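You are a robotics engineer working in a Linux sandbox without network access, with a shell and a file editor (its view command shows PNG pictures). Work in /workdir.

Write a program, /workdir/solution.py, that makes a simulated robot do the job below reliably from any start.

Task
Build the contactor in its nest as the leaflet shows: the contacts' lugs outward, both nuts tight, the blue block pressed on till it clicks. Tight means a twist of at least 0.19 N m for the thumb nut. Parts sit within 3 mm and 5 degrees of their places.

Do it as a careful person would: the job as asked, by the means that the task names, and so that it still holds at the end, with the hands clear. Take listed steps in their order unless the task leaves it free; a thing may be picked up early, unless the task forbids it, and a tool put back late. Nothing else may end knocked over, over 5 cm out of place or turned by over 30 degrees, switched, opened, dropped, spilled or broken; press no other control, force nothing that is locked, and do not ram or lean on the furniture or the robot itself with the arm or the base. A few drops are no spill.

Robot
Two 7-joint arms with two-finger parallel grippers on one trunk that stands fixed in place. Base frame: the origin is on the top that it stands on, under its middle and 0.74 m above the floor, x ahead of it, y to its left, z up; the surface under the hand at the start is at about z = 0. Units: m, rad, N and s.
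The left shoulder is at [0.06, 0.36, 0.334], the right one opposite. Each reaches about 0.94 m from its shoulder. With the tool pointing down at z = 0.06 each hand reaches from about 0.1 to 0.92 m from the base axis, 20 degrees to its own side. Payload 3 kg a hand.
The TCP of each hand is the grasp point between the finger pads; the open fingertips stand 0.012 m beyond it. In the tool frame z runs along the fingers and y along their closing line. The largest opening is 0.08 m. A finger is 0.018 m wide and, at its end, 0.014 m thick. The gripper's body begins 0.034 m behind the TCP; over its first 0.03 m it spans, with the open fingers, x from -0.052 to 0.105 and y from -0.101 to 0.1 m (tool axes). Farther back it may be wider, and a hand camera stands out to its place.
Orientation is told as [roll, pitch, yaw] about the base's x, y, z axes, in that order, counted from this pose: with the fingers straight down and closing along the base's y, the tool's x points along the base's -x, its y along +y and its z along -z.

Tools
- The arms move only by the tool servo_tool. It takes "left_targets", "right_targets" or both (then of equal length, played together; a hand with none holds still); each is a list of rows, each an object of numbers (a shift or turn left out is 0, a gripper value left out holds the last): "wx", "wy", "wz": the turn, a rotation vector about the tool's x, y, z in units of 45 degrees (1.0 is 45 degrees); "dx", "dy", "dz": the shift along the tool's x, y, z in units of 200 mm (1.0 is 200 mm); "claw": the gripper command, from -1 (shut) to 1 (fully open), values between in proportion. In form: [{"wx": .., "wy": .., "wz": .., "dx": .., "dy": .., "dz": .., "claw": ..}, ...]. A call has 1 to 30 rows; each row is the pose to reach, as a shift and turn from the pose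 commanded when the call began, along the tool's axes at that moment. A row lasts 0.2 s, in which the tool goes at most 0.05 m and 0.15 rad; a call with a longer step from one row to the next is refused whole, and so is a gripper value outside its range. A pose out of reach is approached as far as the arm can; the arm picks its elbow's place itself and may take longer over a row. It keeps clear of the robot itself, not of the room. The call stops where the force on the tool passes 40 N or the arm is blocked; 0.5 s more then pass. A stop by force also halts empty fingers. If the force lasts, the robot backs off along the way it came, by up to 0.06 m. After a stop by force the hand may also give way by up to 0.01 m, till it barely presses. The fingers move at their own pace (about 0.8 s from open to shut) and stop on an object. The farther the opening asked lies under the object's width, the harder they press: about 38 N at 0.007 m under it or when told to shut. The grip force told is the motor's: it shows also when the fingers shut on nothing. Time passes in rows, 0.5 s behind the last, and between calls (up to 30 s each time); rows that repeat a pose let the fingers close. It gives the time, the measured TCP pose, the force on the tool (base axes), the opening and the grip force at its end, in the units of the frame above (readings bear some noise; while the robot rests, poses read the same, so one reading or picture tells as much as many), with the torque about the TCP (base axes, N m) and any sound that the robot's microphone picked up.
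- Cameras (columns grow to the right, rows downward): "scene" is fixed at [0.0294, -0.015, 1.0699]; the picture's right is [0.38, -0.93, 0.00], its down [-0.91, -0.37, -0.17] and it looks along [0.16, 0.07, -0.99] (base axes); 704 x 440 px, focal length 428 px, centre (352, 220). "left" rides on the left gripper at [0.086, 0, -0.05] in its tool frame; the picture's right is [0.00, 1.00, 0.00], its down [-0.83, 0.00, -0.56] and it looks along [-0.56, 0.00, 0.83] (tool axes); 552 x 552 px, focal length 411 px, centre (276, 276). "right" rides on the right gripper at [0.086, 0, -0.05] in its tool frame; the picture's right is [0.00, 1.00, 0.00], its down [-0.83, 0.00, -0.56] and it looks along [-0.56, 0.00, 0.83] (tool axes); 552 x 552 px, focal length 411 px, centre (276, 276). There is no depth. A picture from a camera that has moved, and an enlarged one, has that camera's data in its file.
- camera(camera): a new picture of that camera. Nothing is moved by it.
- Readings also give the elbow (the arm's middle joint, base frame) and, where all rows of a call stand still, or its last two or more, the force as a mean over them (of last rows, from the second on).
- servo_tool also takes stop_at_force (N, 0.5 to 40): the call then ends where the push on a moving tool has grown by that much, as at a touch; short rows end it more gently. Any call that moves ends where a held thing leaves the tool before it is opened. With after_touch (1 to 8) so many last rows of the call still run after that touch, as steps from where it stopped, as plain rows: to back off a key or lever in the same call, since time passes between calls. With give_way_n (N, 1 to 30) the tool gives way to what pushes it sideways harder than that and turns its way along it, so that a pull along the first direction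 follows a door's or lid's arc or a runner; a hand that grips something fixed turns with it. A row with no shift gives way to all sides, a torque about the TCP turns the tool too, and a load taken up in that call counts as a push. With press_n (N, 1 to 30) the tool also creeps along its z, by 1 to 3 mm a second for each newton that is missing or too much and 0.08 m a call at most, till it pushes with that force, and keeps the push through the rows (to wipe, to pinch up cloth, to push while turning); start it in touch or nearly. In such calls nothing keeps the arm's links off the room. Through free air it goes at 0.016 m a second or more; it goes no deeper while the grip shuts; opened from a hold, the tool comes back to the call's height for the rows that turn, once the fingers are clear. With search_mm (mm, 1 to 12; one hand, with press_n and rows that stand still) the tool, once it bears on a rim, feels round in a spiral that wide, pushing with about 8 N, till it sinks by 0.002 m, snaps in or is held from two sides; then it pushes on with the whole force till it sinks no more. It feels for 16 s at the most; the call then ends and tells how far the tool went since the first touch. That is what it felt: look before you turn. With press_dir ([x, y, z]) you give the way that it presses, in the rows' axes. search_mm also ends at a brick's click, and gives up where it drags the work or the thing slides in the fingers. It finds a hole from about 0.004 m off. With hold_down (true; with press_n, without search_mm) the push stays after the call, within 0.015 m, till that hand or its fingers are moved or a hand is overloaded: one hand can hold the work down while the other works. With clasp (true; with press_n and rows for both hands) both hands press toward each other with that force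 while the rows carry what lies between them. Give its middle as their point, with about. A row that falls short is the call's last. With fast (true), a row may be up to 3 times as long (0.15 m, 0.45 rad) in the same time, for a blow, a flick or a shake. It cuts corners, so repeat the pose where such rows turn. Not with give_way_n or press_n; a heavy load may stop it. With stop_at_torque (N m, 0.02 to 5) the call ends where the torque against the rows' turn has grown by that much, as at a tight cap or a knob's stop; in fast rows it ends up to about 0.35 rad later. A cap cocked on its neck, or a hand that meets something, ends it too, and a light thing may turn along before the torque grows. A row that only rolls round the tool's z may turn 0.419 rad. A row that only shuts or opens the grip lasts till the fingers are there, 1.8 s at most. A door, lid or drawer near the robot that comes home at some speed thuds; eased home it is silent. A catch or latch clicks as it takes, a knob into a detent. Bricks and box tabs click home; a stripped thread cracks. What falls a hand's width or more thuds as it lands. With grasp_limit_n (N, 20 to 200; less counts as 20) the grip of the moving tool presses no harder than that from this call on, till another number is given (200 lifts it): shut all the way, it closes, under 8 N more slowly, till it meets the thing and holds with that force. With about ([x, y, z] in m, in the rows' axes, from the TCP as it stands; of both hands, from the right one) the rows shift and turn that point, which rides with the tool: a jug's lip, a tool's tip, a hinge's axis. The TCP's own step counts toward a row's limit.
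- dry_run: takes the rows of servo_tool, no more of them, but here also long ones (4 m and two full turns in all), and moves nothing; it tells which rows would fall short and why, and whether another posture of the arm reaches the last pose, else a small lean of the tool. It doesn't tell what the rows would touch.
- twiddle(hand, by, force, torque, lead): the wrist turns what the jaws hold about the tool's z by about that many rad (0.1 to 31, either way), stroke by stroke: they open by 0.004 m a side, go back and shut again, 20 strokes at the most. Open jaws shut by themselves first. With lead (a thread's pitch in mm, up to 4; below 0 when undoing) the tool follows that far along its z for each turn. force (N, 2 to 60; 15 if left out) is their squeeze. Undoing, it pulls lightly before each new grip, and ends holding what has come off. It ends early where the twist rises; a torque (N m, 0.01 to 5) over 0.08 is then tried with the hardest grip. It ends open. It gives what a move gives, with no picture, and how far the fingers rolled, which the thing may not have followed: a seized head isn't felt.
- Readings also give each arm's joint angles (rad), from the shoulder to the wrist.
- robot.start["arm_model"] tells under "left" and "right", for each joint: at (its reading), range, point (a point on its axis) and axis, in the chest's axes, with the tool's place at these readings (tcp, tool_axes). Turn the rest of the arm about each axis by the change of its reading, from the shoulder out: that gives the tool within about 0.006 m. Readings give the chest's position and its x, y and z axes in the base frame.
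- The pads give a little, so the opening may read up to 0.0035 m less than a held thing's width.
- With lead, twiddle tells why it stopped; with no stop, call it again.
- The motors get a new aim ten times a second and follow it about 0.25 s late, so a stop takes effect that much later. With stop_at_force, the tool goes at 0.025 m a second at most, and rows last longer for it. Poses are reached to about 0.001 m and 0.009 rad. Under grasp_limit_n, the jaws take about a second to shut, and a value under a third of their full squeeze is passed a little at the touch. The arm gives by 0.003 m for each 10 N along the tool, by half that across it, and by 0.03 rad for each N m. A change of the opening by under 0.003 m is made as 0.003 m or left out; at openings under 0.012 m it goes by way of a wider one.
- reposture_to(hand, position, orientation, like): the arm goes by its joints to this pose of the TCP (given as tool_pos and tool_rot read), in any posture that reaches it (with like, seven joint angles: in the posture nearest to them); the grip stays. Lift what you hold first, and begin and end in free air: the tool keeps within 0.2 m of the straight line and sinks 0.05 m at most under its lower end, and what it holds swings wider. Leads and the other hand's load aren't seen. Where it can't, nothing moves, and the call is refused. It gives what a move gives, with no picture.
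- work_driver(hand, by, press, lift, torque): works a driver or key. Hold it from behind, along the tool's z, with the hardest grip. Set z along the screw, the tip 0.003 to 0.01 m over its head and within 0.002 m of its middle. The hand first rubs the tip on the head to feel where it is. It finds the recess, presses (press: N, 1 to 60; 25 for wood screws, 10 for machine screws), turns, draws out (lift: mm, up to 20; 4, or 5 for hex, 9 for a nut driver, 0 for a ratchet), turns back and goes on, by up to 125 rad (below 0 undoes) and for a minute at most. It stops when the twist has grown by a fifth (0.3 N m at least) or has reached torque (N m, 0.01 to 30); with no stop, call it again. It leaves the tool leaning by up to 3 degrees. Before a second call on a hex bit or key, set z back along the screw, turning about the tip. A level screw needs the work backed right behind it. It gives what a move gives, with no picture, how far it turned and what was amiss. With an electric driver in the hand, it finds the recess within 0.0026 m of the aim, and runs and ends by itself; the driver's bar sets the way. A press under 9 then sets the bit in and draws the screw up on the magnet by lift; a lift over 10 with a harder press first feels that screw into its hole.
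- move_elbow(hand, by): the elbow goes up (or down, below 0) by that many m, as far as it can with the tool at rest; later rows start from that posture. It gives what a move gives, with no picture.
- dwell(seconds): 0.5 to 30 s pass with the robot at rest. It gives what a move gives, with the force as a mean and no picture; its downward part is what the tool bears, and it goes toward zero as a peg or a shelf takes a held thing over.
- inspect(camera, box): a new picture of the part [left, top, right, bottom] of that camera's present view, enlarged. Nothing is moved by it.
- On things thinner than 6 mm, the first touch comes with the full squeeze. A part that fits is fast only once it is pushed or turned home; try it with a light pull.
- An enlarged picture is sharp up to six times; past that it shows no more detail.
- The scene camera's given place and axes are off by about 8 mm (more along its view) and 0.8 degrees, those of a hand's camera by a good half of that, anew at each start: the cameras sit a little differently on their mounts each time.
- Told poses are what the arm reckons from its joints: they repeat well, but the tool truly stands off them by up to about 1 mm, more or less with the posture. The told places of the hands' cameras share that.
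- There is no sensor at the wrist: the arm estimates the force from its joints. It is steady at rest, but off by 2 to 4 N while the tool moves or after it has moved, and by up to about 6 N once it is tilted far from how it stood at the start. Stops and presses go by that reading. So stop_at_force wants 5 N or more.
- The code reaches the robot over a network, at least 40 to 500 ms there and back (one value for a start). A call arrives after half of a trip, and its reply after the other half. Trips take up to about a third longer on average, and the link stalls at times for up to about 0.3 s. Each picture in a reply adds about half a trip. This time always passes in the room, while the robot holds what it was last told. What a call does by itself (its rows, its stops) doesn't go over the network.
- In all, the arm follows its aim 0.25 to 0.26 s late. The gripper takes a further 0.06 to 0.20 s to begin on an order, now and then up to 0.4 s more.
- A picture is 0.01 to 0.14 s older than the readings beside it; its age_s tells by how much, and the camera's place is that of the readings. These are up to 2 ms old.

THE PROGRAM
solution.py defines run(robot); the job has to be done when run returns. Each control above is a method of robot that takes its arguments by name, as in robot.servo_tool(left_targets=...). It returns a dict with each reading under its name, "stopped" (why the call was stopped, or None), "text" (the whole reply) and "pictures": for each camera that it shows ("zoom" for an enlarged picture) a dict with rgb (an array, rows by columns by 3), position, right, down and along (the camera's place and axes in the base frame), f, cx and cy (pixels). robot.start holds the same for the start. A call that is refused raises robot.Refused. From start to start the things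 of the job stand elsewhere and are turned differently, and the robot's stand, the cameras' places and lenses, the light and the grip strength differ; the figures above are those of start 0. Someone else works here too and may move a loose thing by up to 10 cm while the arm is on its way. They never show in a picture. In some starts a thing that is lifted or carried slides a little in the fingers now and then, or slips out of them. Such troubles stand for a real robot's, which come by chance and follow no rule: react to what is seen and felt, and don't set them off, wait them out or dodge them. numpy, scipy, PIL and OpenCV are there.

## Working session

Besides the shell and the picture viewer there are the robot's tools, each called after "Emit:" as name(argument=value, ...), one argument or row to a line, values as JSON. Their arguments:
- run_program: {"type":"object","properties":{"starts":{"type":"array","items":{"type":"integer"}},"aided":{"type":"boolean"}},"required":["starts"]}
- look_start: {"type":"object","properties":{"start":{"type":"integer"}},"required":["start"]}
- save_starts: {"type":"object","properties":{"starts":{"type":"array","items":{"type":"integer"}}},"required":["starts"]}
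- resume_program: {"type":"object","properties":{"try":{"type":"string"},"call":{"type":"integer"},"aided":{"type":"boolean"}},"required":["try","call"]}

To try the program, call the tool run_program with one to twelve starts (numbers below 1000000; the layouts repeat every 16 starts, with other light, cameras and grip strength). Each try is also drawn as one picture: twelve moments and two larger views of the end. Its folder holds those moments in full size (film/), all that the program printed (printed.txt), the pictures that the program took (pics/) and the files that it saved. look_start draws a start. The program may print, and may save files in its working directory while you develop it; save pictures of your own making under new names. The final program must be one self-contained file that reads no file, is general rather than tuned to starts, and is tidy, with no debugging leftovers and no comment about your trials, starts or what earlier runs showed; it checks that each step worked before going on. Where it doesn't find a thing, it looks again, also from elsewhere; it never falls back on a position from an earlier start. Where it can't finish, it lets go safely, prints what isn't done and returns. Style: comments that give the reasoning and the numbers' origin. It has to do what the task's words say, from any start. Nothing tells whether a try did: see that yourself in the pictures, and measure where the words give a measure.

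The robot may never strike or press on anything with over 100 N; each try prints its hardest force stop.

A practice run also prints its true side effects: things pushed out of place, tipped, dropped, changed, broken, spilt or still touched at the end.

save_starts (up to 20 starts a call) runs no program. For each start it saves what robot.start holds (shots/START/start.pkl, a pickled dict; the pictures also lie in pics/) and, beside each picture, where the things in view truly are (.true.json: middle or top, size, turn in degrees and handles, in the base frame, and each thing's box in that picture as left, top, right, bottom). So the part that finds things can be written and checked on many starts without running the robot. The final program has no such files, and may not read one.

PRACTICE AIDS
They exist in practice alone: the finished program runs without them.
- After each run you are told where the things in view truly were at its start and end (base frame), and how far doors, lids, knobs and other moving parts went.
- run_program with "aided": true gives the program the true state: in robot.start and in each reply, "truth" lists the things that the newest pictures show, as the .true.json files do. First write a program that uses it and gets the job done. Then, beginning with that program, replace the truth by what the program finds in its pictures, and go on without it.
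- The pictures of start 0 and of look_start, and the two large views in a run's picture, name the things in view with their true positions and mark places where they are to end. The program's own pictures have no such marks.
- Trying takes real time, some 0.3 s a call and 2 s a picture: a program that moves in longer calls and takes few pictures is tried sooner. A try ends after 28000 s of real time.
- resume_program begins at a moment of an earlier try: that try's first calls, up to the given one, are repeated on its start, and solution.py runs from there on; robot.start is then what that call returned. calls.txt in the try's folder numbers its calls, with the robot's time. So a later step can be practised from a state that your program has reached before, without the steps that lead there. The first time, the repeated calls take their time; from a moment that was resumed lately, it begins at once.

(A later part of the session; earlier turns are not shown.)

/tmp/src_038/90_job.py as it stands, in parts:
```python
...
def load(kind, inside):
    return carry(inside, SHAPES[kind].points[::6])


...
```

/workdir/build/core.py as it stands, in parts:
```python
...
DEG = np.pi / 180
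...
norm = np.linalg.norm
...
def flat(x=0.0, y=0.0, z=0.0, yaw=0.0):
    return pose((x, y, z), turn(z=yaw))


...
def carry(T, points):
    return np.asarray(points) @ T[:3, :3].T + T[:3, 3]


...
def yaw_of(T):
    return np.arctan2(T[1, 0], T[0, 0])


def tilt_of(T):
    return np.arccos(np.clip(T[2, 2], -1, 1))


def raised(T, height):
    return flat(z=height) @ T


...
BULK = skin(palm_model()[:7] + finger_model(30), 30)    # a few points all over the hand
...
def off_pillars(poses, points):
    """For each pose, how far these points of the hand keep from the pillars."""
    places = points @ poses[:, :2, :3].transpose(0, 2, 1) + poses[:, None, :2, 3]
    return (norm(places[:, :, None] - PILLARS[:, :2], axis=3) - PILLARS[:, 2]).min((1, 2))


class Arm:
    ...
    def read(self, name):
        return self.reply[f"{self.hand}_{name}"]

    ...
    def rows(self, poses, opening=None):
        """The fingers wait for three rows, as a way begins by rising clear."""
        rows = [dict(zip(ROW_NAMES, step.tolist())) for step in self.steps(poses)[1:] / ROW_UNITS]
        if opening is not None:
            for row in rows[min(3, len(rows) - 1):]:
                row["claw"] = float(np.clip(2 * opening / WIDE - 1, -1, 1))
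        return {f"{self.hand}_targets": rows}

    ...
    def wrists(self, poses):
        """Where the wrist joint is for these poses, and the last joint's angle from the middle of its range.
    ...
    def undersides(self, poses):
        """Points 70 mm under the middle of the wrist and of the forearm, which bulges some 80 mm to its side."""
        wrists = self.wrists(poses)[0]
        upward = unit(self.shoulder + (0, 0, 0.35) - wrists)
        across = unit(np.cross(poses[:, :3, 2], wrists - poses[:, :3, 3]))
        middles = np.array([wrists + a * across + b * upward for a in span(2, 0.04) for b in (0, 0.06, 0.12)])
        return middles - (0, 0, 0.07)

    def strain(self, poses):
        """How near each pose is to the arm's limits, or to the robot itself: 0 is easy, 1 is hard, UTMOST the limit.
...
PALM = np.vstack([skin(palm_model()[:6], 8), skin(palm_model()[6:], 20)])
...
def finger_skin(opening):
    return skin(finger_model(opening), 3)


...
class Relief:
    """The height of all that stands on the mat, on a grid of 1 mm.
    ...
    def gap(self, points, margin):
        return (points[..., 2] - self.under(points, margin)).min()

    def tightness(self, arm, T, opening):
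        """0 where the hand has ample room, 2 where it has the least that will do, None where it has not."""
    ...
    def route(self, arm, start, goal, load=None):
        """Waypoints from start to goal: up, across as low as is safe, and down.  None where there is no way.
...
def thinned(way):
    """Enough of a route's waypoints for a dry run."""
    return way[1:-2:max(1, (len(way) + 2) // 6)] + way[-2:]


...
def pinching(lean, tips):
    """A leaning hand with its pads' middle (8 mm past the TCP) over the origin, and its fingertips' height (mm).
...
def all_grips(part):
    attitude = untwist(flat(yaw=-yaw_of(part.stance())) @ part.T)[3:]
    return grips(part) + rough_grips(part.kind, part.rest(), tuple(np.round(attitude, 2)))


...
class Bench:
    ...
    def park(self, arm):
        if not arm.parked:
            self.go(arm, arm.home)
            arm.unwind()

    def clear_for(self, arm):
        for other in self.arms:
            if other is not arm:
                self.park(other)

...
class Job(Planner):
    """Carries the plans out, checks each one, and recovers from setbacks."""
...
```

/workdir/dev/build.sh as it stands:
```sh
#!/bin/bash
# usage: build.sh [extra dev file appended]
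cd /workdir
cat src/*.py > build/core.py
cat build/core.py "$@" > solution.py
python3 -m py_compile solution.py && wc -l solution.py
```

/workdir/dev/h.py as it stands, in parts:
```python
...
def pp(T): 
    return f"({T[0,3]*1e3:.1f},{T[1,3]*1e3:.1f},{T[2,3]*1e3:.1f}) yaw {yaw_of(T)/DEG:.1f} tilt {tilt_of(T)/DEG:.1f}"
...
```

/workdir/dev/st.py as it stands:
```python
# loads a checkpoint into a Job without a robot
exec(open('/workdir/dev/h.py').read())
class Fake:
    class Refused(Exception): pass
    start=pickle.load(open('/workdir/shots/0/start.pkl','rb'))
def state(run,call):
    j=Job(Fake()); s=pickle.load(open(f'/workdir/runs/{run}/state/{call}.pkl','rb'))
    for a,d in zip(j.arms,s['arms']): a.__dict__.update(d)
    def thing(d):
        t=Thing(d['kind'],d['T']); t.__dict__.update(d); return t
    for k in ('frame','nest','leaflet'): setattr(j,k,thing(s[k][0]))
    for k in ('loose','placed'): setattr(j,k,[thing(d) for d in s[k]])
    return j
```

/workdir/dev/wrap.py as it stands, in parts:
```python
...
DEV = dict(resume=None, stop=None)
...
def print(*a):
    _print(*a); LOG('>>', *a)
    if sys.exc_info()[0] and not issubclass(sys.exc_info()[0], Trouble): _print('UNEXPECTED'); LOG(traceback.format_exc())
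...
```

```bash
cd /workdir && cat > dev/t_spring.py <<'E'
exec(open('/workdir/dev/st.py').read())
for call in (168,305):
    j=state('041_start55',call); part=[p for p in j.loose if p.kind=='spring'][0]; print(call,pp(part.T))
    relief=j.relief(); alone=Relief([*j.fixed,part])
    for arm in j.arms:
        print(arm.hand,'aim',pp(arm.aim), arm.read('joint angles'))
        for g in all_grips(part):
            H=part.T@g.T; st=max(arm.strain([H,raised(H,0.045)])); room=off_pillars(H[None],BULK)[0]
            if room>-0.004 and st<1.08 and (g.cost<6 or abs(g.T[0,3])+abs(g.T[1,3])<0.009):
                w,roll=arm.wrists(H[None])
                print('  %4.0f tilt %2.0f z %.0f room %.1f strain %.2f stretch %.3f roll %.2f tight'%(yaw_of(H)/DEG,tilt_of(H)/DEG,H[2,3]*1e3,room*1e3,st,norm(w[0]-arm.shoulder),roll[0]),relief.tightness(arm,H,g.opening),alone.tightness(arm,H,g.opening),'cost %.1f'%g.cost)
E
python3 dev/t_spring.py | head -120; sed -n '/^ 305 /,/^ 319 >>/p' runs/041_start55/dev.log | cut -c1-150; sed -n '/^ 351 /,/^ 356 /p' runs/041_start55/dev.log | cut -c1-150
```

```text
168 (145.0,273.3,-0.0) yaw 0.0 tilt 0.0
left aim (400.1,380.4,680.4) yaw 180.0 tilt 0.1 [-0.031, -0.452, -0.017, 1.599, -0.007, 1.993, -0.051]
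  -180 tilt 55 z 21 room -1.4 strain 1.06 stretch 0.254 roll 1.06 tight 2 2 cost 2.8
    80 tilt 55 z 21 room -3.9 strain 1.07 stretch 0.246 roll 0.47 tight None 2 cost 2.8
   100 tilt 55 z 21 room 2.8 strain 0.99 stretch 0.263 roll 0.57 tight None 2 cost 2.8
   120 tilt 55 z 21 room 6.7 strain 0.97 stretch 0.273 roll 0.69 tight None None cost 2.8
   140 tilt 55 z 21 room 8.7 strain 0.96 stretch 0.275 roll 0.82 tight None None cost 2.8
   160 tilt 55 z 21 room 4.8 strain 0.98 stretch 0.269 roll 0.95 tight None 2 cost 2.8
   100 tilt 55 z 21 room 2.8 strain 0.99 stretch 0.263 roll 0.57 tight None 2 cost 9.0
   100 tilt 55 z 21 room -3.6 strain 1.07 stretch 0.257 roll 0.57 tight None 2 cost 9.5
    90 tilt 55 z 21 room -3.8 strain 1.07 stretch 0.252 roll 0.52 tight None 2 cost 9.2
   170 tilt 55 z 21 room 2.3 strain 0.99 stretch 0.262 roll 1.00 tight None 2 cost 9.0
   170 tilt 55 z 21 room -3.9 strain 1.07 stretch 0.256 roll 1.01 tight None 2 cost 9.5
   160 tilt 55 z 21 room 1.6 strain 0.99 stretch 0.265 roll 0.95 tight None 2 cost 9.2
    80 tilt 55 z 21 room -3.9 strain 1.07 stretch 0.246 roll 0.47 tight None 2 cost 9.0
   110 tilt 55 z 21 room 1.7 strain 0.99 stretch 0.266 roll 0.63 tight None 2 cost 9.2
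right aim (300.1,44.1,108.8) yaw -90.1 tilt 0.2 [0.483, 0.232, 0.515, 2.492, -0.237, 0.463, -0.368]
   -80 tilt 27 z 19 room -2.2 strain 1.06 stretch 0.496 roll 0.33 tight None 0 cost 1.4
   -60 tilt 27 z 19 room -0.7 strain 1.05 stretch 0.507 roll -0.12 tight 2 0 cost 1.4
   -40 tilt 27 z 19 room 1.2 strain 0.99 stretch 0.526 roll -0.50 tight 2 0 cost 1.4
   -20 tilt 27 z 19 room -2.0 strain 1.06 stretch 0.553 roll -0.82 tight None None cost 1.4
  -180 tilt 55 z 21 room -1.4 strain 1.06 stretch 0.625 roll 1.90 tight None None cost 2.8
    80 tilt 55 z 21 room -3.9 strain 1.07 stretch 0.490 roll -2.11 tight None None cost 2.8
   100 tilt 55 z 21 room 2.8 strain 1.07 stretch 0.482 roll 2.79 tight None None cost 2.8
   120 tilt 55 z 21 room 6.7 strain 0.97 stretch 0.487 roll 2.43 tight None None cost 2.8
   140 tilt 55 z 21 room 8.7 strain 0.96 stretch 0.518 roll 2.24 tight None None cost 2.8
   160 tilt 55 z 21 room 4.8 strain 0.98 stretch 0.567 roll 2.07 tight None None cost 2.8
   100 tilt 55 z 21 room 2.8 strain 1.07 stretch 0.482 roll 2.79 tight None None cost 9.0
   100 tilt 55 z 21 room -3.6 strain 1.07 stretch 0.488 roll 2.81 tight None None cost 9.5
   170 tilt 55 z 21 room 2.3 strain 0.99 stretch 0.596 roll 1.99 tight None None cost 9.0
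   170 tilt 55 z 21 room -3.9 strain 1.07 stretch 0.594 roll 2.00 tight None None cost 9.5
   160 tilt 55 z 21 room 1.6 strain 0.99 stretch 0.567 roll 2.08 tight None None cost 9.2
    80 tilt 55 z 21 room -3.9 strain 1.07 stretch 0.490 roll -2.11 tight None None cost 9.0
   -30 tilt 27 z 17 room -0.9 strain 1.05 stretch 0.539 roll -0.67 tight None None cost 8.5
   -30 tilt 27 z 20 room -0.9 strain 1.05 stretch 0.539 roll -0.67 tight None None cost 7.6
   -20 tilt 27 z 17 room -2.0 strain 1.06 stretch 0.553 roll -0.83 tight None None cost 8.5
   -20 tilt 27 z 20 room -2.0 strain 1.06 stretch 0.553 roll -0.82 tight None None cost 7.6
   -40 tilt 27 z 17 room -2.3 strain 1.06 stretch 0.528 roll -0.50 tight 2 0 cost 8.7
   -40 tilt 27 z 17 room 1.2 strain 0.99 stretch 0.526 roll -0.50 tight None 0 cost 8.5
   -40 tilt 27 z 20 room -2.3 strain 1.06 stretch 0.527 roll -0.49 tight 2 0 cost 7.8
   -40 tilt 27 z 20 room 1.2 strain 0.99 stretch 0.526 roll -0.50 tight 2 0 cost 7.6
   -10 tilt 27 z 17 room -2.1 strain 1.06 stretch 0.569 roll -0.98 tight None None cost 8.5
   -10 tilt 27 z 17 room 0.7 strain 1.00 stretch 0.569 roll -0.98 tight None None cost 8.7
   -10 tilt 27 z 20 room -2.1 strain 1.06 stretch 0.568 roll -0.98 tight None None cost 7.6
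   -10 tilt 27 z 20 room 0.7 strain 1.00 stretch 0.568 roll -0.98 tight None None cost 7.8
   -60 tilt 27 z 17 room -0.7 strain 1.05 stretch 0.507 roll -0.12 tight 2 0 cost 8.5
   -60 tilt 27 z 20 room -0.7 strain 1.05 stretch 0.506 roll -0.12 tight 2 0 cost 7.6
   -80 tilt 27 z 17 room -2.2 strain 1.06 stretch 0.497 roll 0.33 tight None 0 cost 8.5
   -80 tilt 27 z 17 room 0.7 strain 1.00 stretch 0.493 roll 0.33 tight None 0 cost 8.7
   -80 tilt 27 z 20 room -2.2 strain 1.06 stretch 0.496 roll 0.33 tight None 0 cost 7.6
   -80 tilt 27 z 20 room 0.7 strain 1.00 stretch 0.493 roll 0.33 tight None 0 cost 7.8
   -70 tilt 27 z 17 room -2.0 strain 1.06 stretch 0.501 roll 0.09 tight None 0 cost 8.5
   -70 tilt 27 z 20 room -2.0 strain 1.06 stretch 0.500 roll 0.09 tight None 0 cost 7.6
   110 tilt 55 z 21 room 1.7 strain 0.99 stretch 0.484 roll 2.58 tight None None cost 9.2
   -50 tilt 27 z 17 room -2.0 strain 1.06 stretch 0.518 roll -0.32 tight 0 0 cost 8.7
   -50 tilt 27 z 17 room 1.5 strain 0.99 stretch 0.516 roll -0.32 tight 1 0 cost 8.5
   -50 tilt 27 z 20 room -2.0 strain 1.06 stretch 0.517 roll -0.31 tight 0 0 cost 7.8
   -50 tilt 27 z 20 room 1.5 strain 0.99 stretch 0.515 roll -0.32 tight 0 0 cost 7.6
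305 (143.4,273.3,0.0) yaw -0.0 tilt 0.0
left aim (400.1,380.3,679.7) yaw -179.9 tilt 0.2 [-0.035, -0.45, -0.014, 1.599, -0.01, 1.995, -0.049]
   180 tilt 55 z 21 room -2.7 strain 1.06 stretch 0.253 roll 1.06 tight 2 2 cost 2.8
   100 tilt 55 z 21 room 1.9 strain 0.99 stretch 0.263 roll 0.58 tight 2 2 cost 2.8
   120 tilt 55 z 21 room 5.6 strain 0.97 stretch 0.272 roll 0.70 tight None None cost 2.8
   140 tilt 55 z 21 room 7.4 strain 0.96 stretch 0.274 roll 0.82 tight None None cost 2.8
   160 tilt 55 z 21 room 3.6 strain 0.98 stretch 0.267 roll 0.95 tight 2 2 cost 2.8
   100 tilt 55 z 21 room 1.9 strain 0.99 stretch 0.263 roll 0.58 tight 2 2 cost 9.0
   170 tilt 55 z 21 room 0.9 strain 1.00 stretch 0.261 roll 1.01 tight 2 2 cost 9.0
   160 tilt 55 z 21 room 0.4 strain 1.00 stretch 0.264 roll 0.95 tight 2 2 cost 9.2
   110 tilt 55 z 21 room 0.6 strain 1.00 stretch 0.265 roll 0.63 tight 2 2 cost 9.2
right aim (360.1,-277.5,68.0) yaw -60.1 tilt 0.3 [-0.304, 0.051, 0.518, 2.979, -0.159, 0.122, -1.719]
   -80 tilt 27 z 19 room -3.4 strain 1.07 stretch 0.496 roll 0.33 tight 0 0 cost 1.4
   -60 tilt 27 z 19 room -1.8 strain 1.06 stretch 0.506 roll -0.12 tight 0 0 cost 1.4
   -40 tilt 27 z 19 room -0.1 strain 1.05 stretch 0.526 roll -0.50 tight 0 0 cost 1.4
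   -20 tilt 27 z 19 room -3.2 strain 1.07 stretch 0.553 roll -0.82 tight None None cost 1.4
   180 tilt 55 z 21 room -2.7 strain 1.06 stretch 0.624 roll 1.90 tight None None cost 2.8
   100 tilt 55 z 21 room 1.9 strain 1.07 stretch 0.482 roll 2.79 tight None None cost 2.8
   120 tilt 55 z 21 room 5.6 strain 0.97 stretch 0.487 roll 2.44 tight None None cost 2.8
   140 tilt 55 z 21 room 7.4 strain 0.96 stretch 0.518 roll 2.24 tight None None cost 2.8
   160 tilt 55 z 21 room 3.6 strain 0.98 stretch 0.567 roll 2.07 tight None None cost 2.8
   100 tilt 55 z 21 room 1.9 strain 1.07 stretch 0.482 roll 2.79 tight None None cost 9.0
   170 tilt 55 z 21 room 0.9 strain 1.00 stretch 0.595 roll 1.99 tight None None cost 9.0
   160 tilt 55 z 21 room 0.4 strain 1.00 stretch 0.567 roll 2.08 tight None None cost 9.2
   -30 tilt 27 z 17 room -2.2 strain 1.06 stretch 0.539 roll -0.67 tight None None cost 8.5
   -30 tilt 27 z 20 room -2.2 strain 1.06 stretch 0.538 roll -0.66 tight None None cost 7.6
   -20 tilt 27 z 17 room -3.2 strain 1.07 stretch 0.553 roll -0.82 tight None None cost 8.5
   -20 tilt 27 z 20 room -3.2 strain 1.07 stretch 0.552 roll -0.82 tight None None cost 7.6
   -40 tilt 27 z 17 room -3.6 strain 1.07 stretch 0.528 roll -0.49 tight 0 0 cost 8.7
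   -40 tilt 27 z 17 room -0.1 strain 1.05 stretch 0.526 roll -0.50 tight 0 0 cost 8.5
   -40 tilt 27 z 20 room -3.6 strain 1.07 stretch 0.527 roll -0.49 tight 0 0 cost 7.8
   -40 tilt 27 z 20 room -0.1 strain 1.05 stretch 0.525 roll -0.50 tight 0 0 cost 7.6
   -10 tilt 27 z 17 room -3.3 strain 1.07 stretch 0.568 roll -0.97 tight None None cost 8.5
   -10 tilt 27 z 17 room -0.5 strain 1.05 stretch 0.568 roll -0.98 tight None None cost 8.7
   -10 tilt 27 z 20 room -3.3 strain 1.07 stretch 0.568 roll -0.97 tight None None cost 7.6
   -10 tilt 27 z 20 room -0.5 strain 1.05 stretch 0.568 roll -0.98 tight None None cost 7.8
   -60 tilt 27 z 17 room -1.8 strain 1.06 stretch 0.507 roll -0.12 tight 0 0 cost 8.5
   -60 tilt 27 z 20 room -1.8 strain 1.06 stretch 0.506 roll -0.12 tight 0 0 cost 7.6
   -80 tilt 27 z 17 room -3.4 strain 1.07 stretch 0.496 roll 0.33 tight 0 0 cost 8.5
   -80 tilt 27 z 17 room -0.5 strain 1.05 stretch 0.493 roll 0.33 tight 0 0 cost 8.7
   -80 tilt 27 z 20 room -3.4 strain 1.07 stretch 0.495 roll 0.33 tight 0 0 cost 7.6
   -80 tilt 27 z 20 room -0.5 strain 1.05 stretch 0.492 roll 0.33 tight 0 0 cost 7.8
   -70 tilt 27 z 17 room -3.1 strain 1.07 stretch 0.500 roll 0.10 tight 0 0 cost 8.5
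   -70 tilt 27 z 20 room -3.1 strain 1.07 stretch 0.500 roll 0.10 tight 0 0 cost 7.6
   110 tilt 55 z 21 room 0.6 strain 1.00 stretch 0.484 roll 2.58 tight None None cost 9.2
   -50 tilt 27 z 17 room -3.0 strain 1.07 stretch 0.517 roll -0.31 tight 0 0 cost 8.7
   -50 tilt 27 z 17 room 0.5 strain 1.00 stretch 0.515 roll -0.32 tight 0 0 cost 8.5
   -50 tilt 27 z 20 room -3.0 strain 1.07 stretch 0.517 roll -0.31 tight 0 0 cost 7.8
   -50 tilt 27 z 20 room 0.5 strain 1.00 stretch 0.515 roll -0.32 tight 0 0 cost 7.6
 305 checkpoint cpu 71
 307    short 2.8 2.9 -0.9 -0.1 0.4 -0.1 at (397,-383,679) 180d [-0.888, -0.56, 0.447, 1.604, 0.265, 2.032, -0.379]
 308    short 2.7 3.0 -0.9 -0.1 0.4 -0.1 at (397,-383,679) 180d [-0.888, -0.56, 0.447, 1.604, 0.265, 2.032, -0.379]
 310    [dry] row 7, 8, 9 (row 7: the arm would meet the robot's body; short by 0.018 m and 0.035 rad; anothe
 311    [dry] row 6, 7, 8, 9 (row 6: the arm would meet the robot's body; short by 0.053 m and 0.14 rad; anot
 312    [dry] row 7, 8, 9 (row 7: the arm would meet the robot's body; short by 0.018 m and 0.035 rad; anothe
 313    [dry] row 6, 7, 8, 9 (row 6: the arm would meet the robot's body; short by 0.053 m and 0.14 rad; anot
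 314    [dry] row 7, 8 (row 7: the arm would meet the robot's body; short by 0.026 m and 0.0 rad; no clear po
 315    [dry] row 7, 8 (row 7: the arm would meet the robot's body; short by 0.026 m and 0.0 rad; no clear po
 316    [dry] row 6, 7, 8, 9 (row 6: the arm would meet the robot's body; short by 0.053 m and 0.14 rad; anot
 317    [dry] row 6, 7, 8, 9 (row 6: the arm would meet the robot's body; short by 0.005 m and 0.0 rad; anoth
 318    [dry] row 6, 7, 8, 9 (row 6: the arm would meet the robot's body; short by 0.024 m and 0.052 rad; ano
 319    [dry] row 7, 8, 9 (row 7: the arm would meet the robot's body; short by 0.031 m and 0.052 rad; no cle
 319 >> Setback: no spring can be taken from where it lies
 351    new spring (145,272,0) 0d rest 0 pic 102
 353 PICK spring left (145,272,0) 0d w 31.6 hand (150,268,21) 140d tilt 55 -> MAT (280,240,0) 30d drop None rest 0 0
 356    reconsider spring rest 0 pic 103
```

```bash
cd /workdir && cat > dev/opt_dry2.py <<'E'

DEV['resume']='/workdir/runs/041_start55/state/305.pkl'
def work(j):
    part=[p for p in j.loose if p.kind=='spring'][0]
    relief=j.relief(); out=[]
    for arm in j.arms:
        j.clear_for(arm); j.park(arm)
        for yaw,lean in itertools.product(range(0,360,10),(-70,-62,-55,-48,-40,-30,0,15,27,35)):
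            H=part.T@flat(0,0,0,yaw*DEG)@pinching(lean,4)[0]
            hov=raised(H,0.045); st=max(arm.strain([H,hov]))
            if off_pillars(np.array([H]),BULK)[0]<-0.025: continue
            way=relief.route(arm,arm.aim,hov); routed=way is not None
            if not routed:
                mid=flat(0.25,0.1*arm.side,0.25,np.pi); way=[mid,mid,raised(hov,0.1),hov]; rows=[mid,raised(hov,0.1),hov,H]
            else: rows=[*thinned(way),H]
            try: r=j.robot.dry_run(**arm.rows(rows,42))
            except j.robot.Refused as e: r={'x fall short':str(e)}
            bad=[v for k,v in r.items() if 'fall short' in k]
            out.append(dict(arm=arm.hand,yaw=yaw,lean=lean,H=H,strain=st,routed=routed,bad=str(bad[0]) if bad else None,n=len(rows)))
    pickle.dump(out,open('dry.pkl','wb'))
    raise SystemExit
Job.work=work
E
dev/build.sh dev/wrap.py dev/opt_dry2.py
```

```text
2539 solution.py
```

Emit:
resume_program(
  try="041_start55",
  call=305,
)

```text
start 55: the program ran to its end; ended at 422 s after 208 calls; force stops 0; side effects: none; picture: runs/042_start55/film.png
truly, at the start (base frame, m): magnet coil middle [0.29, 0.213, 0.014], turned 29.0 degrees; return spring middle [0.144, 0.272, 0.007], turned 133.0 degrees; contact carrier middle [0.138, 0.17, 0.02], turned 20.0 degrees; contact bridge middle [0.191, -0.173, 0.006], turned 18.0 degrees; contact bridge middle [0.459, -0.131, 0.006], turned -51.0 degrees; contact bridge middle [0.444, 0.089, 0.006], turned 93.0 degrees; terminal rail middle [0.262, 0.373, 0.011], turned -90.0 degrees; fixed contact middle [0.201, -0.01, 0.01], turned -168.0 degrees; fixed contact middle [0.507, -0.352, 0.01], turned -89.0 degrees; fixed contact middle [0.445, 0.017, 0.01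], turned -165.0 degrees; terminal rail middle [0.416, 0.394, 0.011], turned -160.0 degrees; fixed contact middle [0.387, -0.165, 0.01], turned 0.0 degrees; fixed contact middle [0.384, 0.069, 0.01], turned 1.0 degrees; fixed contact middle [0.15, 0.097, 0.01], turned 130.0 degrees; arc chute middle [0.439, 0.185, 0.02], turned -78.0 degrees; thumb nut middle [0.213, -0.102, 0.007], turned -96.0 degrees
truly, at the end (base frame, m): magnet coil middle [0.3, 0.051, 0.026], turned 0.0 degrees; return spring middle [0.144, 0.272, 0.007], turned 133.0 degrees; contact carrier middle [0.36, -0.278, 0.02], turned 30.0 degrees; contact bridge middle [0.191, -0.173, 0.006], turned 18.0 degrees; contact bridge middle [0.459, -0.131, 0.006], turned -51.0 degrees; contact bridge middle [0.398, 0.201, 0.006], turned 90.0 degrees; terminal rail middle [0.262, 0.373, 0.011], turned -90.0 degrees; fixed contact middle [0.201, -0.01, 0.01], turned -168.0 degrees; fixed contact middle [0.507, -0.352, 0.01], turned -89.0 degrees; fixed contact middle [0.279, -0.16, 0.01], turned 121.0 degrees; terminal rail middle [0.416, 0.394, 0.011], turned -160.0 degrees; fixed contact middle [0.387, -0.165, 0.01], turned 0.0 degrees; fixed contact middle [0.418, 0.019, 0.01], turned -30.0 degrees; fixed contact middle [0.15, 0.097, 0.01], turned 130.0 degrees; arc chute middle [0.479, 0.279, 0.02], turned -90.0 degrees; thumb nut middle [0.213, -0.102, 0.007], turned -96.0 degrees
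```

```bash
cd /workdir && cat > dev/t_spring2.py <<'E'
exec(open('/workdir/dev/st.py').read())
import re
j=state('041_start55',305); relief=j.relief()
out=pickle.load(open('runs/042_start55/dry.pkl','rb'))
for o in out:
    arm=j.arms[o['arm']=='right']; H=o['H']
    if o['bad'] and (o['arm']=='right' and o['lean']!=27): continue
    if o['bad'] and o['lean'] not in (-55,27): continue
    f,p=carry(H,finger_skin(42)),carry(H,PALM)
    print(o['arm'],o['yaw'],o['lean'],'z %.0f room %.0f strain %.2f'%(H[2,3]*1e3,off_pillars(H[None],BULK)[0]*1e3,o['strain']),'gaps under45 %.0f under25 %.0f palm %.0f'%(relief.gap(arm.undersides(H[None]),45)*1e3,relief.gap(arm.undersides(H[None]),25)*1e3,relief.gap(p,4)*1e3),'' if o['routed'] else 'unrouted',o['n'], re.sub(r'\(row \d+: the arm would|; (another|no clear).*','',o['bad'] or 'OK')[:80])
E
python3 dev/t_spring2.py
```

```text
left 0 27 z 19 room -11 strain 1.30 gaps under45 156 under25 156 palm 13  9 row 5, 6, 7, 8, 9 (row 5: joint 2, 4 at its end (1 is at the shoulder); short by
left 70 -55 z 21 room -21 strain 1.15 gaps under45 115 under25 115 palm 4  9 row 6, 7, 8, 9  meet the robot's body; short by 0.07 m and 0.227 rad
left 80 -55 z 21 room -5 strain 1.07 gaps under45 119 under25 119 palm 4  9 row 6, 7, 8, 9  meet the robot's body; short by 0.067 m and 0.192 rad
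left 90 -55 z 21 room -2 strain 1.06 gaps under45 121 under25 123 palm 4  9 row 6, 7, 8, 9  meet the robot's body; short by 0.061 m and 0.175 rad
left 100 -55 z 21 room 2 strain 0.99 gaps under45 122 under25 127 palm 4  9 row 6, 7, 8, 9  meet the robot's body; short by 0.051 m and 0.122 rad
left 110 -55 z 21 room 4 strain 0.98 gaps under45 118 under25 118 palm 4  9 row 7, 8, 9  meet the robot's body; short by 0.039 m and 0.087 rad
left 120 -70 z 38 room 13 strain 0.94 gaps under45 7 under25 95 palm -59  9 OK
left 120 -62 z 29 room 12 strain 0.94 gaps under45 109 under25 109 palm -37  8 OK
left 120 -55 z 21 room 6 strain 0.97 gaps under45 117 under25 117 palm -9  9 OK
left 130 -70 z 38 room 16 strain 0.92 gaps under45 50 under25 101 palm -59  9 OK
left 130 -62 z 29 room 15 strain 0.92 gaps under45 68 under25 114 palm 4  8 OK
left 130 -55 z 21 room 8 strain 0.96 gaps under45 122 under25 122 palm -9  9 OK
left 140 -70 z 38 room 16 strain 0.92 gaps under45 51 under25 57 palm -59  9 OK
left 140 -62 z 29 room 15 strain 0.93 gaps under45 64 under25 130 palm 4  8 OK
left 140 -55 z 21 room 7 strain 0.96 gaps under45 126 under25 140 palm -9  9 OK
left 150 -70 z 38 room 12 strain 0.94 gaps under45 57 under25 57 palm -7  9 OK
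left 150 -62 z 29 room 11 strain 0.95 gaps under45 69 under25 123 palm 4  8 OK
left 150 -55 z 21 room 5 strain 0.97 gaps under45 125 under25 125 palm 4  9 OK
left 160 -55 z 21 room 4 strain 0.98 gaps under45 110 under25 116 palm 4  9 row 7, 8, 9  meet the robot's body; short by 0.018 m and 0.035 rad
left 170 -55 z 21 room 1 strain 1.00 gaps under45 106 under25 112 palm 4  9 row 6, 7, 8, 9  meet the robot's body; short by 0.005 m and 0.0 rad
left 180 -55 z 21 room -3 strain 1.06 gaps under45 101 under25 101 palm 4  9 row 6, 7, 8, 9  meet the robot's body; short by 0.03 m and 0.035 rad
left 190 -55 z 21 room -7 strain 1.09 gaps under45 97 under25 97 palm 4  9 row 6, 7, 8, 9  meet the robot's body; short by 0.051 m and 0.07 rad
left 200 -55 z 21 room -25 strain 1.17 gaps under45 94 under25 94 palm 4  9 row 6, 7, 8, 9  meet the robot's body; short by 0.058 m and 0.087 rad
left 260 27 z 19 room -25 strain 1.33 gaps under45 154 under25 154 palm 13  9 row 6, 7, 8, 9 (row 6: joint 2, 4 at its end (1 is at the shoulder); short by 0.
left 270 27 z 19 room -8 strain 1.30 gaps under45 157 under25 157 palm 13  9 row 6, 7, 8, 9 (row 6: joint 2, 4 at its end (1 is at the shoulder); short by 0.
left 280 27 z 19 room -3 strain 1.27 gaps under45 153 under25 158 palm 13  9 row 6, 7, 8, 9 (row 6: joint 2, 4 at its end (1 is at the shoulder); short by 0.
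left 290 27 z 19 room -3 strain 1.25 gaps under45 155 under25 158 palm 13  9 row 6, 7, 8, 9 (row 6: joint 2, 4 at its end (1 is at the shoulder); short by 0.
left 300 27 z 19 room -2 strain 1.24 gaps under45 157 under25 159 palm 13  9 row 6, 7, 8, 9 (row 6: joint 2, 4 at its end (1 is at the shoulder); short by 0.
left 310 27 z 19 room 0 strain 1.24 gaps under45 159 under25 159 palm 13  9 row 6, 7, 8, 9 (row 6: joint 4, 7 at its end (1 is at the shoulder); short by 0.
left 320 27 z 19 room -0 strain 1.24 gaps under45 157 under25 159 palm 13  9 row 6, 7, 8, 9 (row 6: joint 4, 7 at its end (1 is at the shoulder); short by 0.
left 330 27 z 19 room -2 strain 1.25 gaps under45 154 under25 159 palm 13  9 row 5, 6, 7, 8, 9  meet the robot's body; short by 0.072 m and 0.297 rad
left 340 27 z 19 room -3 strain 1.26 gaps under45 150 under25 158 palm 13  9 row 5, 6, 7, 8, 9  meet the robot's body; short by 0.018 m and 0.07 rad
left 350 27 z 19 room -3 strain 1.28 gaps under45 152 under25 157 palm 13  8 row 5, 6, 7, 8 (row 5: joint 2, 4 at its end (1 is at the shoulder); short by 0.
right 0 27 z 19 room -11 strain 1.11 gaps under45 33 under25 78 palm 13  9 row 4, 5, 6, 7, 8, 9  meet the robot's body; short by 0.019 m and 0.07 rad
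right 120 -70 z 38 room 13 strain 0.94 gaps under45 -31 under25 -12 palm -59  9 OK
right 120 -62 z 29 room 12 strain 0.94 gaps under45 -26 under25 -7 palm -37  8 OK
right 120 -55 z 21 room 6 strain 0.97 gaps under45 -20 under25 -1 palm -9  9 OK
right 130 -70 z 38 room 16 strain 0.92 gaps under45 -30 under25 -11 palm -59  9 OK
right 130 -62 z 29 room 15 strain 0.92 gaps under45 -21 under25 -2 palm 4  8 OK
right 130 -55 z 21 room 8 strain 0.96 gaps under45 -59 under25 6 palm -9  9 OK
right 140 -70 z 38 room 16 strain 0.92 gaps under45 -51 under25 -31 palm -59  9 OK
right 140 -62 z 29 room 15 strain 0.93 gaps under45 -63 under25 -28 palm 4  8 OK
right 140 -55 z 21 room 7 strain 0.96 gaps under45 -52 under25 -8 palm -9  9 OK
right 150 -70 z 38 room 12 strain 0.94 gaps under45 -124 under25 -52 palm -7  9 OK
right 260 27 z 19 room -25 strain 1.17 gaps under45 74 under25 76 palm 13  9 row 7, 8, 9  meet the robot's body; short by 0.035 m and 0.07 rad
right 270 27 z 19 room -8 strain 1.09 gaps under45 68 under25 72 palm 13  9 row 7, 8, 9  meet the robot's body; short by 0.027 m and 0.07 rad
right 280 27 z 19 room -3 strain 1.07 gaps under45 63 under25 70 palm 13  9 row 7, 8, 9  meet the robot's body; short by 0.017 m and 0.035 rad
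right 290 27 z 19 room -3 strain 1.07 gaps under45 14 under25 72 palm 13  9 row 7, 8, 9  meet the robot's body; short by 0.008 m and 0.017 rad
right 300 27 z 19 room -2 strain 1.06 gaps under45 8 under25 62 palm 13  9 row 8, 9  meet the robot's body; short by 0.027 m and 0.0 rad
right 310 27 z 19 room 0 strain 1.00 gaps under45 11 under25 17 palm 13  8 row 7, 8  meet the robot's body; short by 0.027 m and 0.0 rad
right 320 27 z 19 room -0 strain 1.05 gaps under45 15 under25 15 palm 13  9 row 8, 9  meet the robot's body; short by 0.027 m and 0.0 rad
right 330 27 z 19 room -2 strain 1.06 gaps under45 -25 under25 21 palm 13  9 row 7, 8, 9  meet the other arm; short by 0.021 m and 0.087 rad
right 340 27 z 19 room -3 strain 1.07 gaps under45 -19 under25 27 palm 13  9 row 7, 8, 9  meet the other arm; short by 0.024 m and 0.105 rad
right 350 27 z 19 room -3 strain 1.07 gaps under45 -12 under25 72 palm 13  8 row 6, 7, 8  meet the other arm; short by 0.027 m and 0.122 rad
```

```bash
cd /workdir && ls runs/041_start55/film runs/042_start55/film; python3 -c "
from PIL import Image
import glob
for f in sorted(glob.glob('runs/041_start55/film/*'))[:3]: print(f, Image.open(f).size)"
```

```text
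runs/041_start55/film:
00_0s.png
01_50s.png
02_96s.png
03_149s.png
04_229s.png
05_323s.png
06_508s.png
07_668s.png
08_825s.png
09_1016s.png
10_1244s.png
11_1547s.png

runs/042_start55/film:
00_0s.png
01_25s.png
02_44s.png
03_67s.png
04_102s.png
05_127s.png
06_149s.png
07_186s.png
08_229s.png
09_287s.png
10_347s.png
11_422s.png
runs/041_start55/film/00_0s.png (640, 400)
runs/041_start55/film/01_50s.png (640, 400)
runs/041_start55/film/02_96s.png (640, 400)
```

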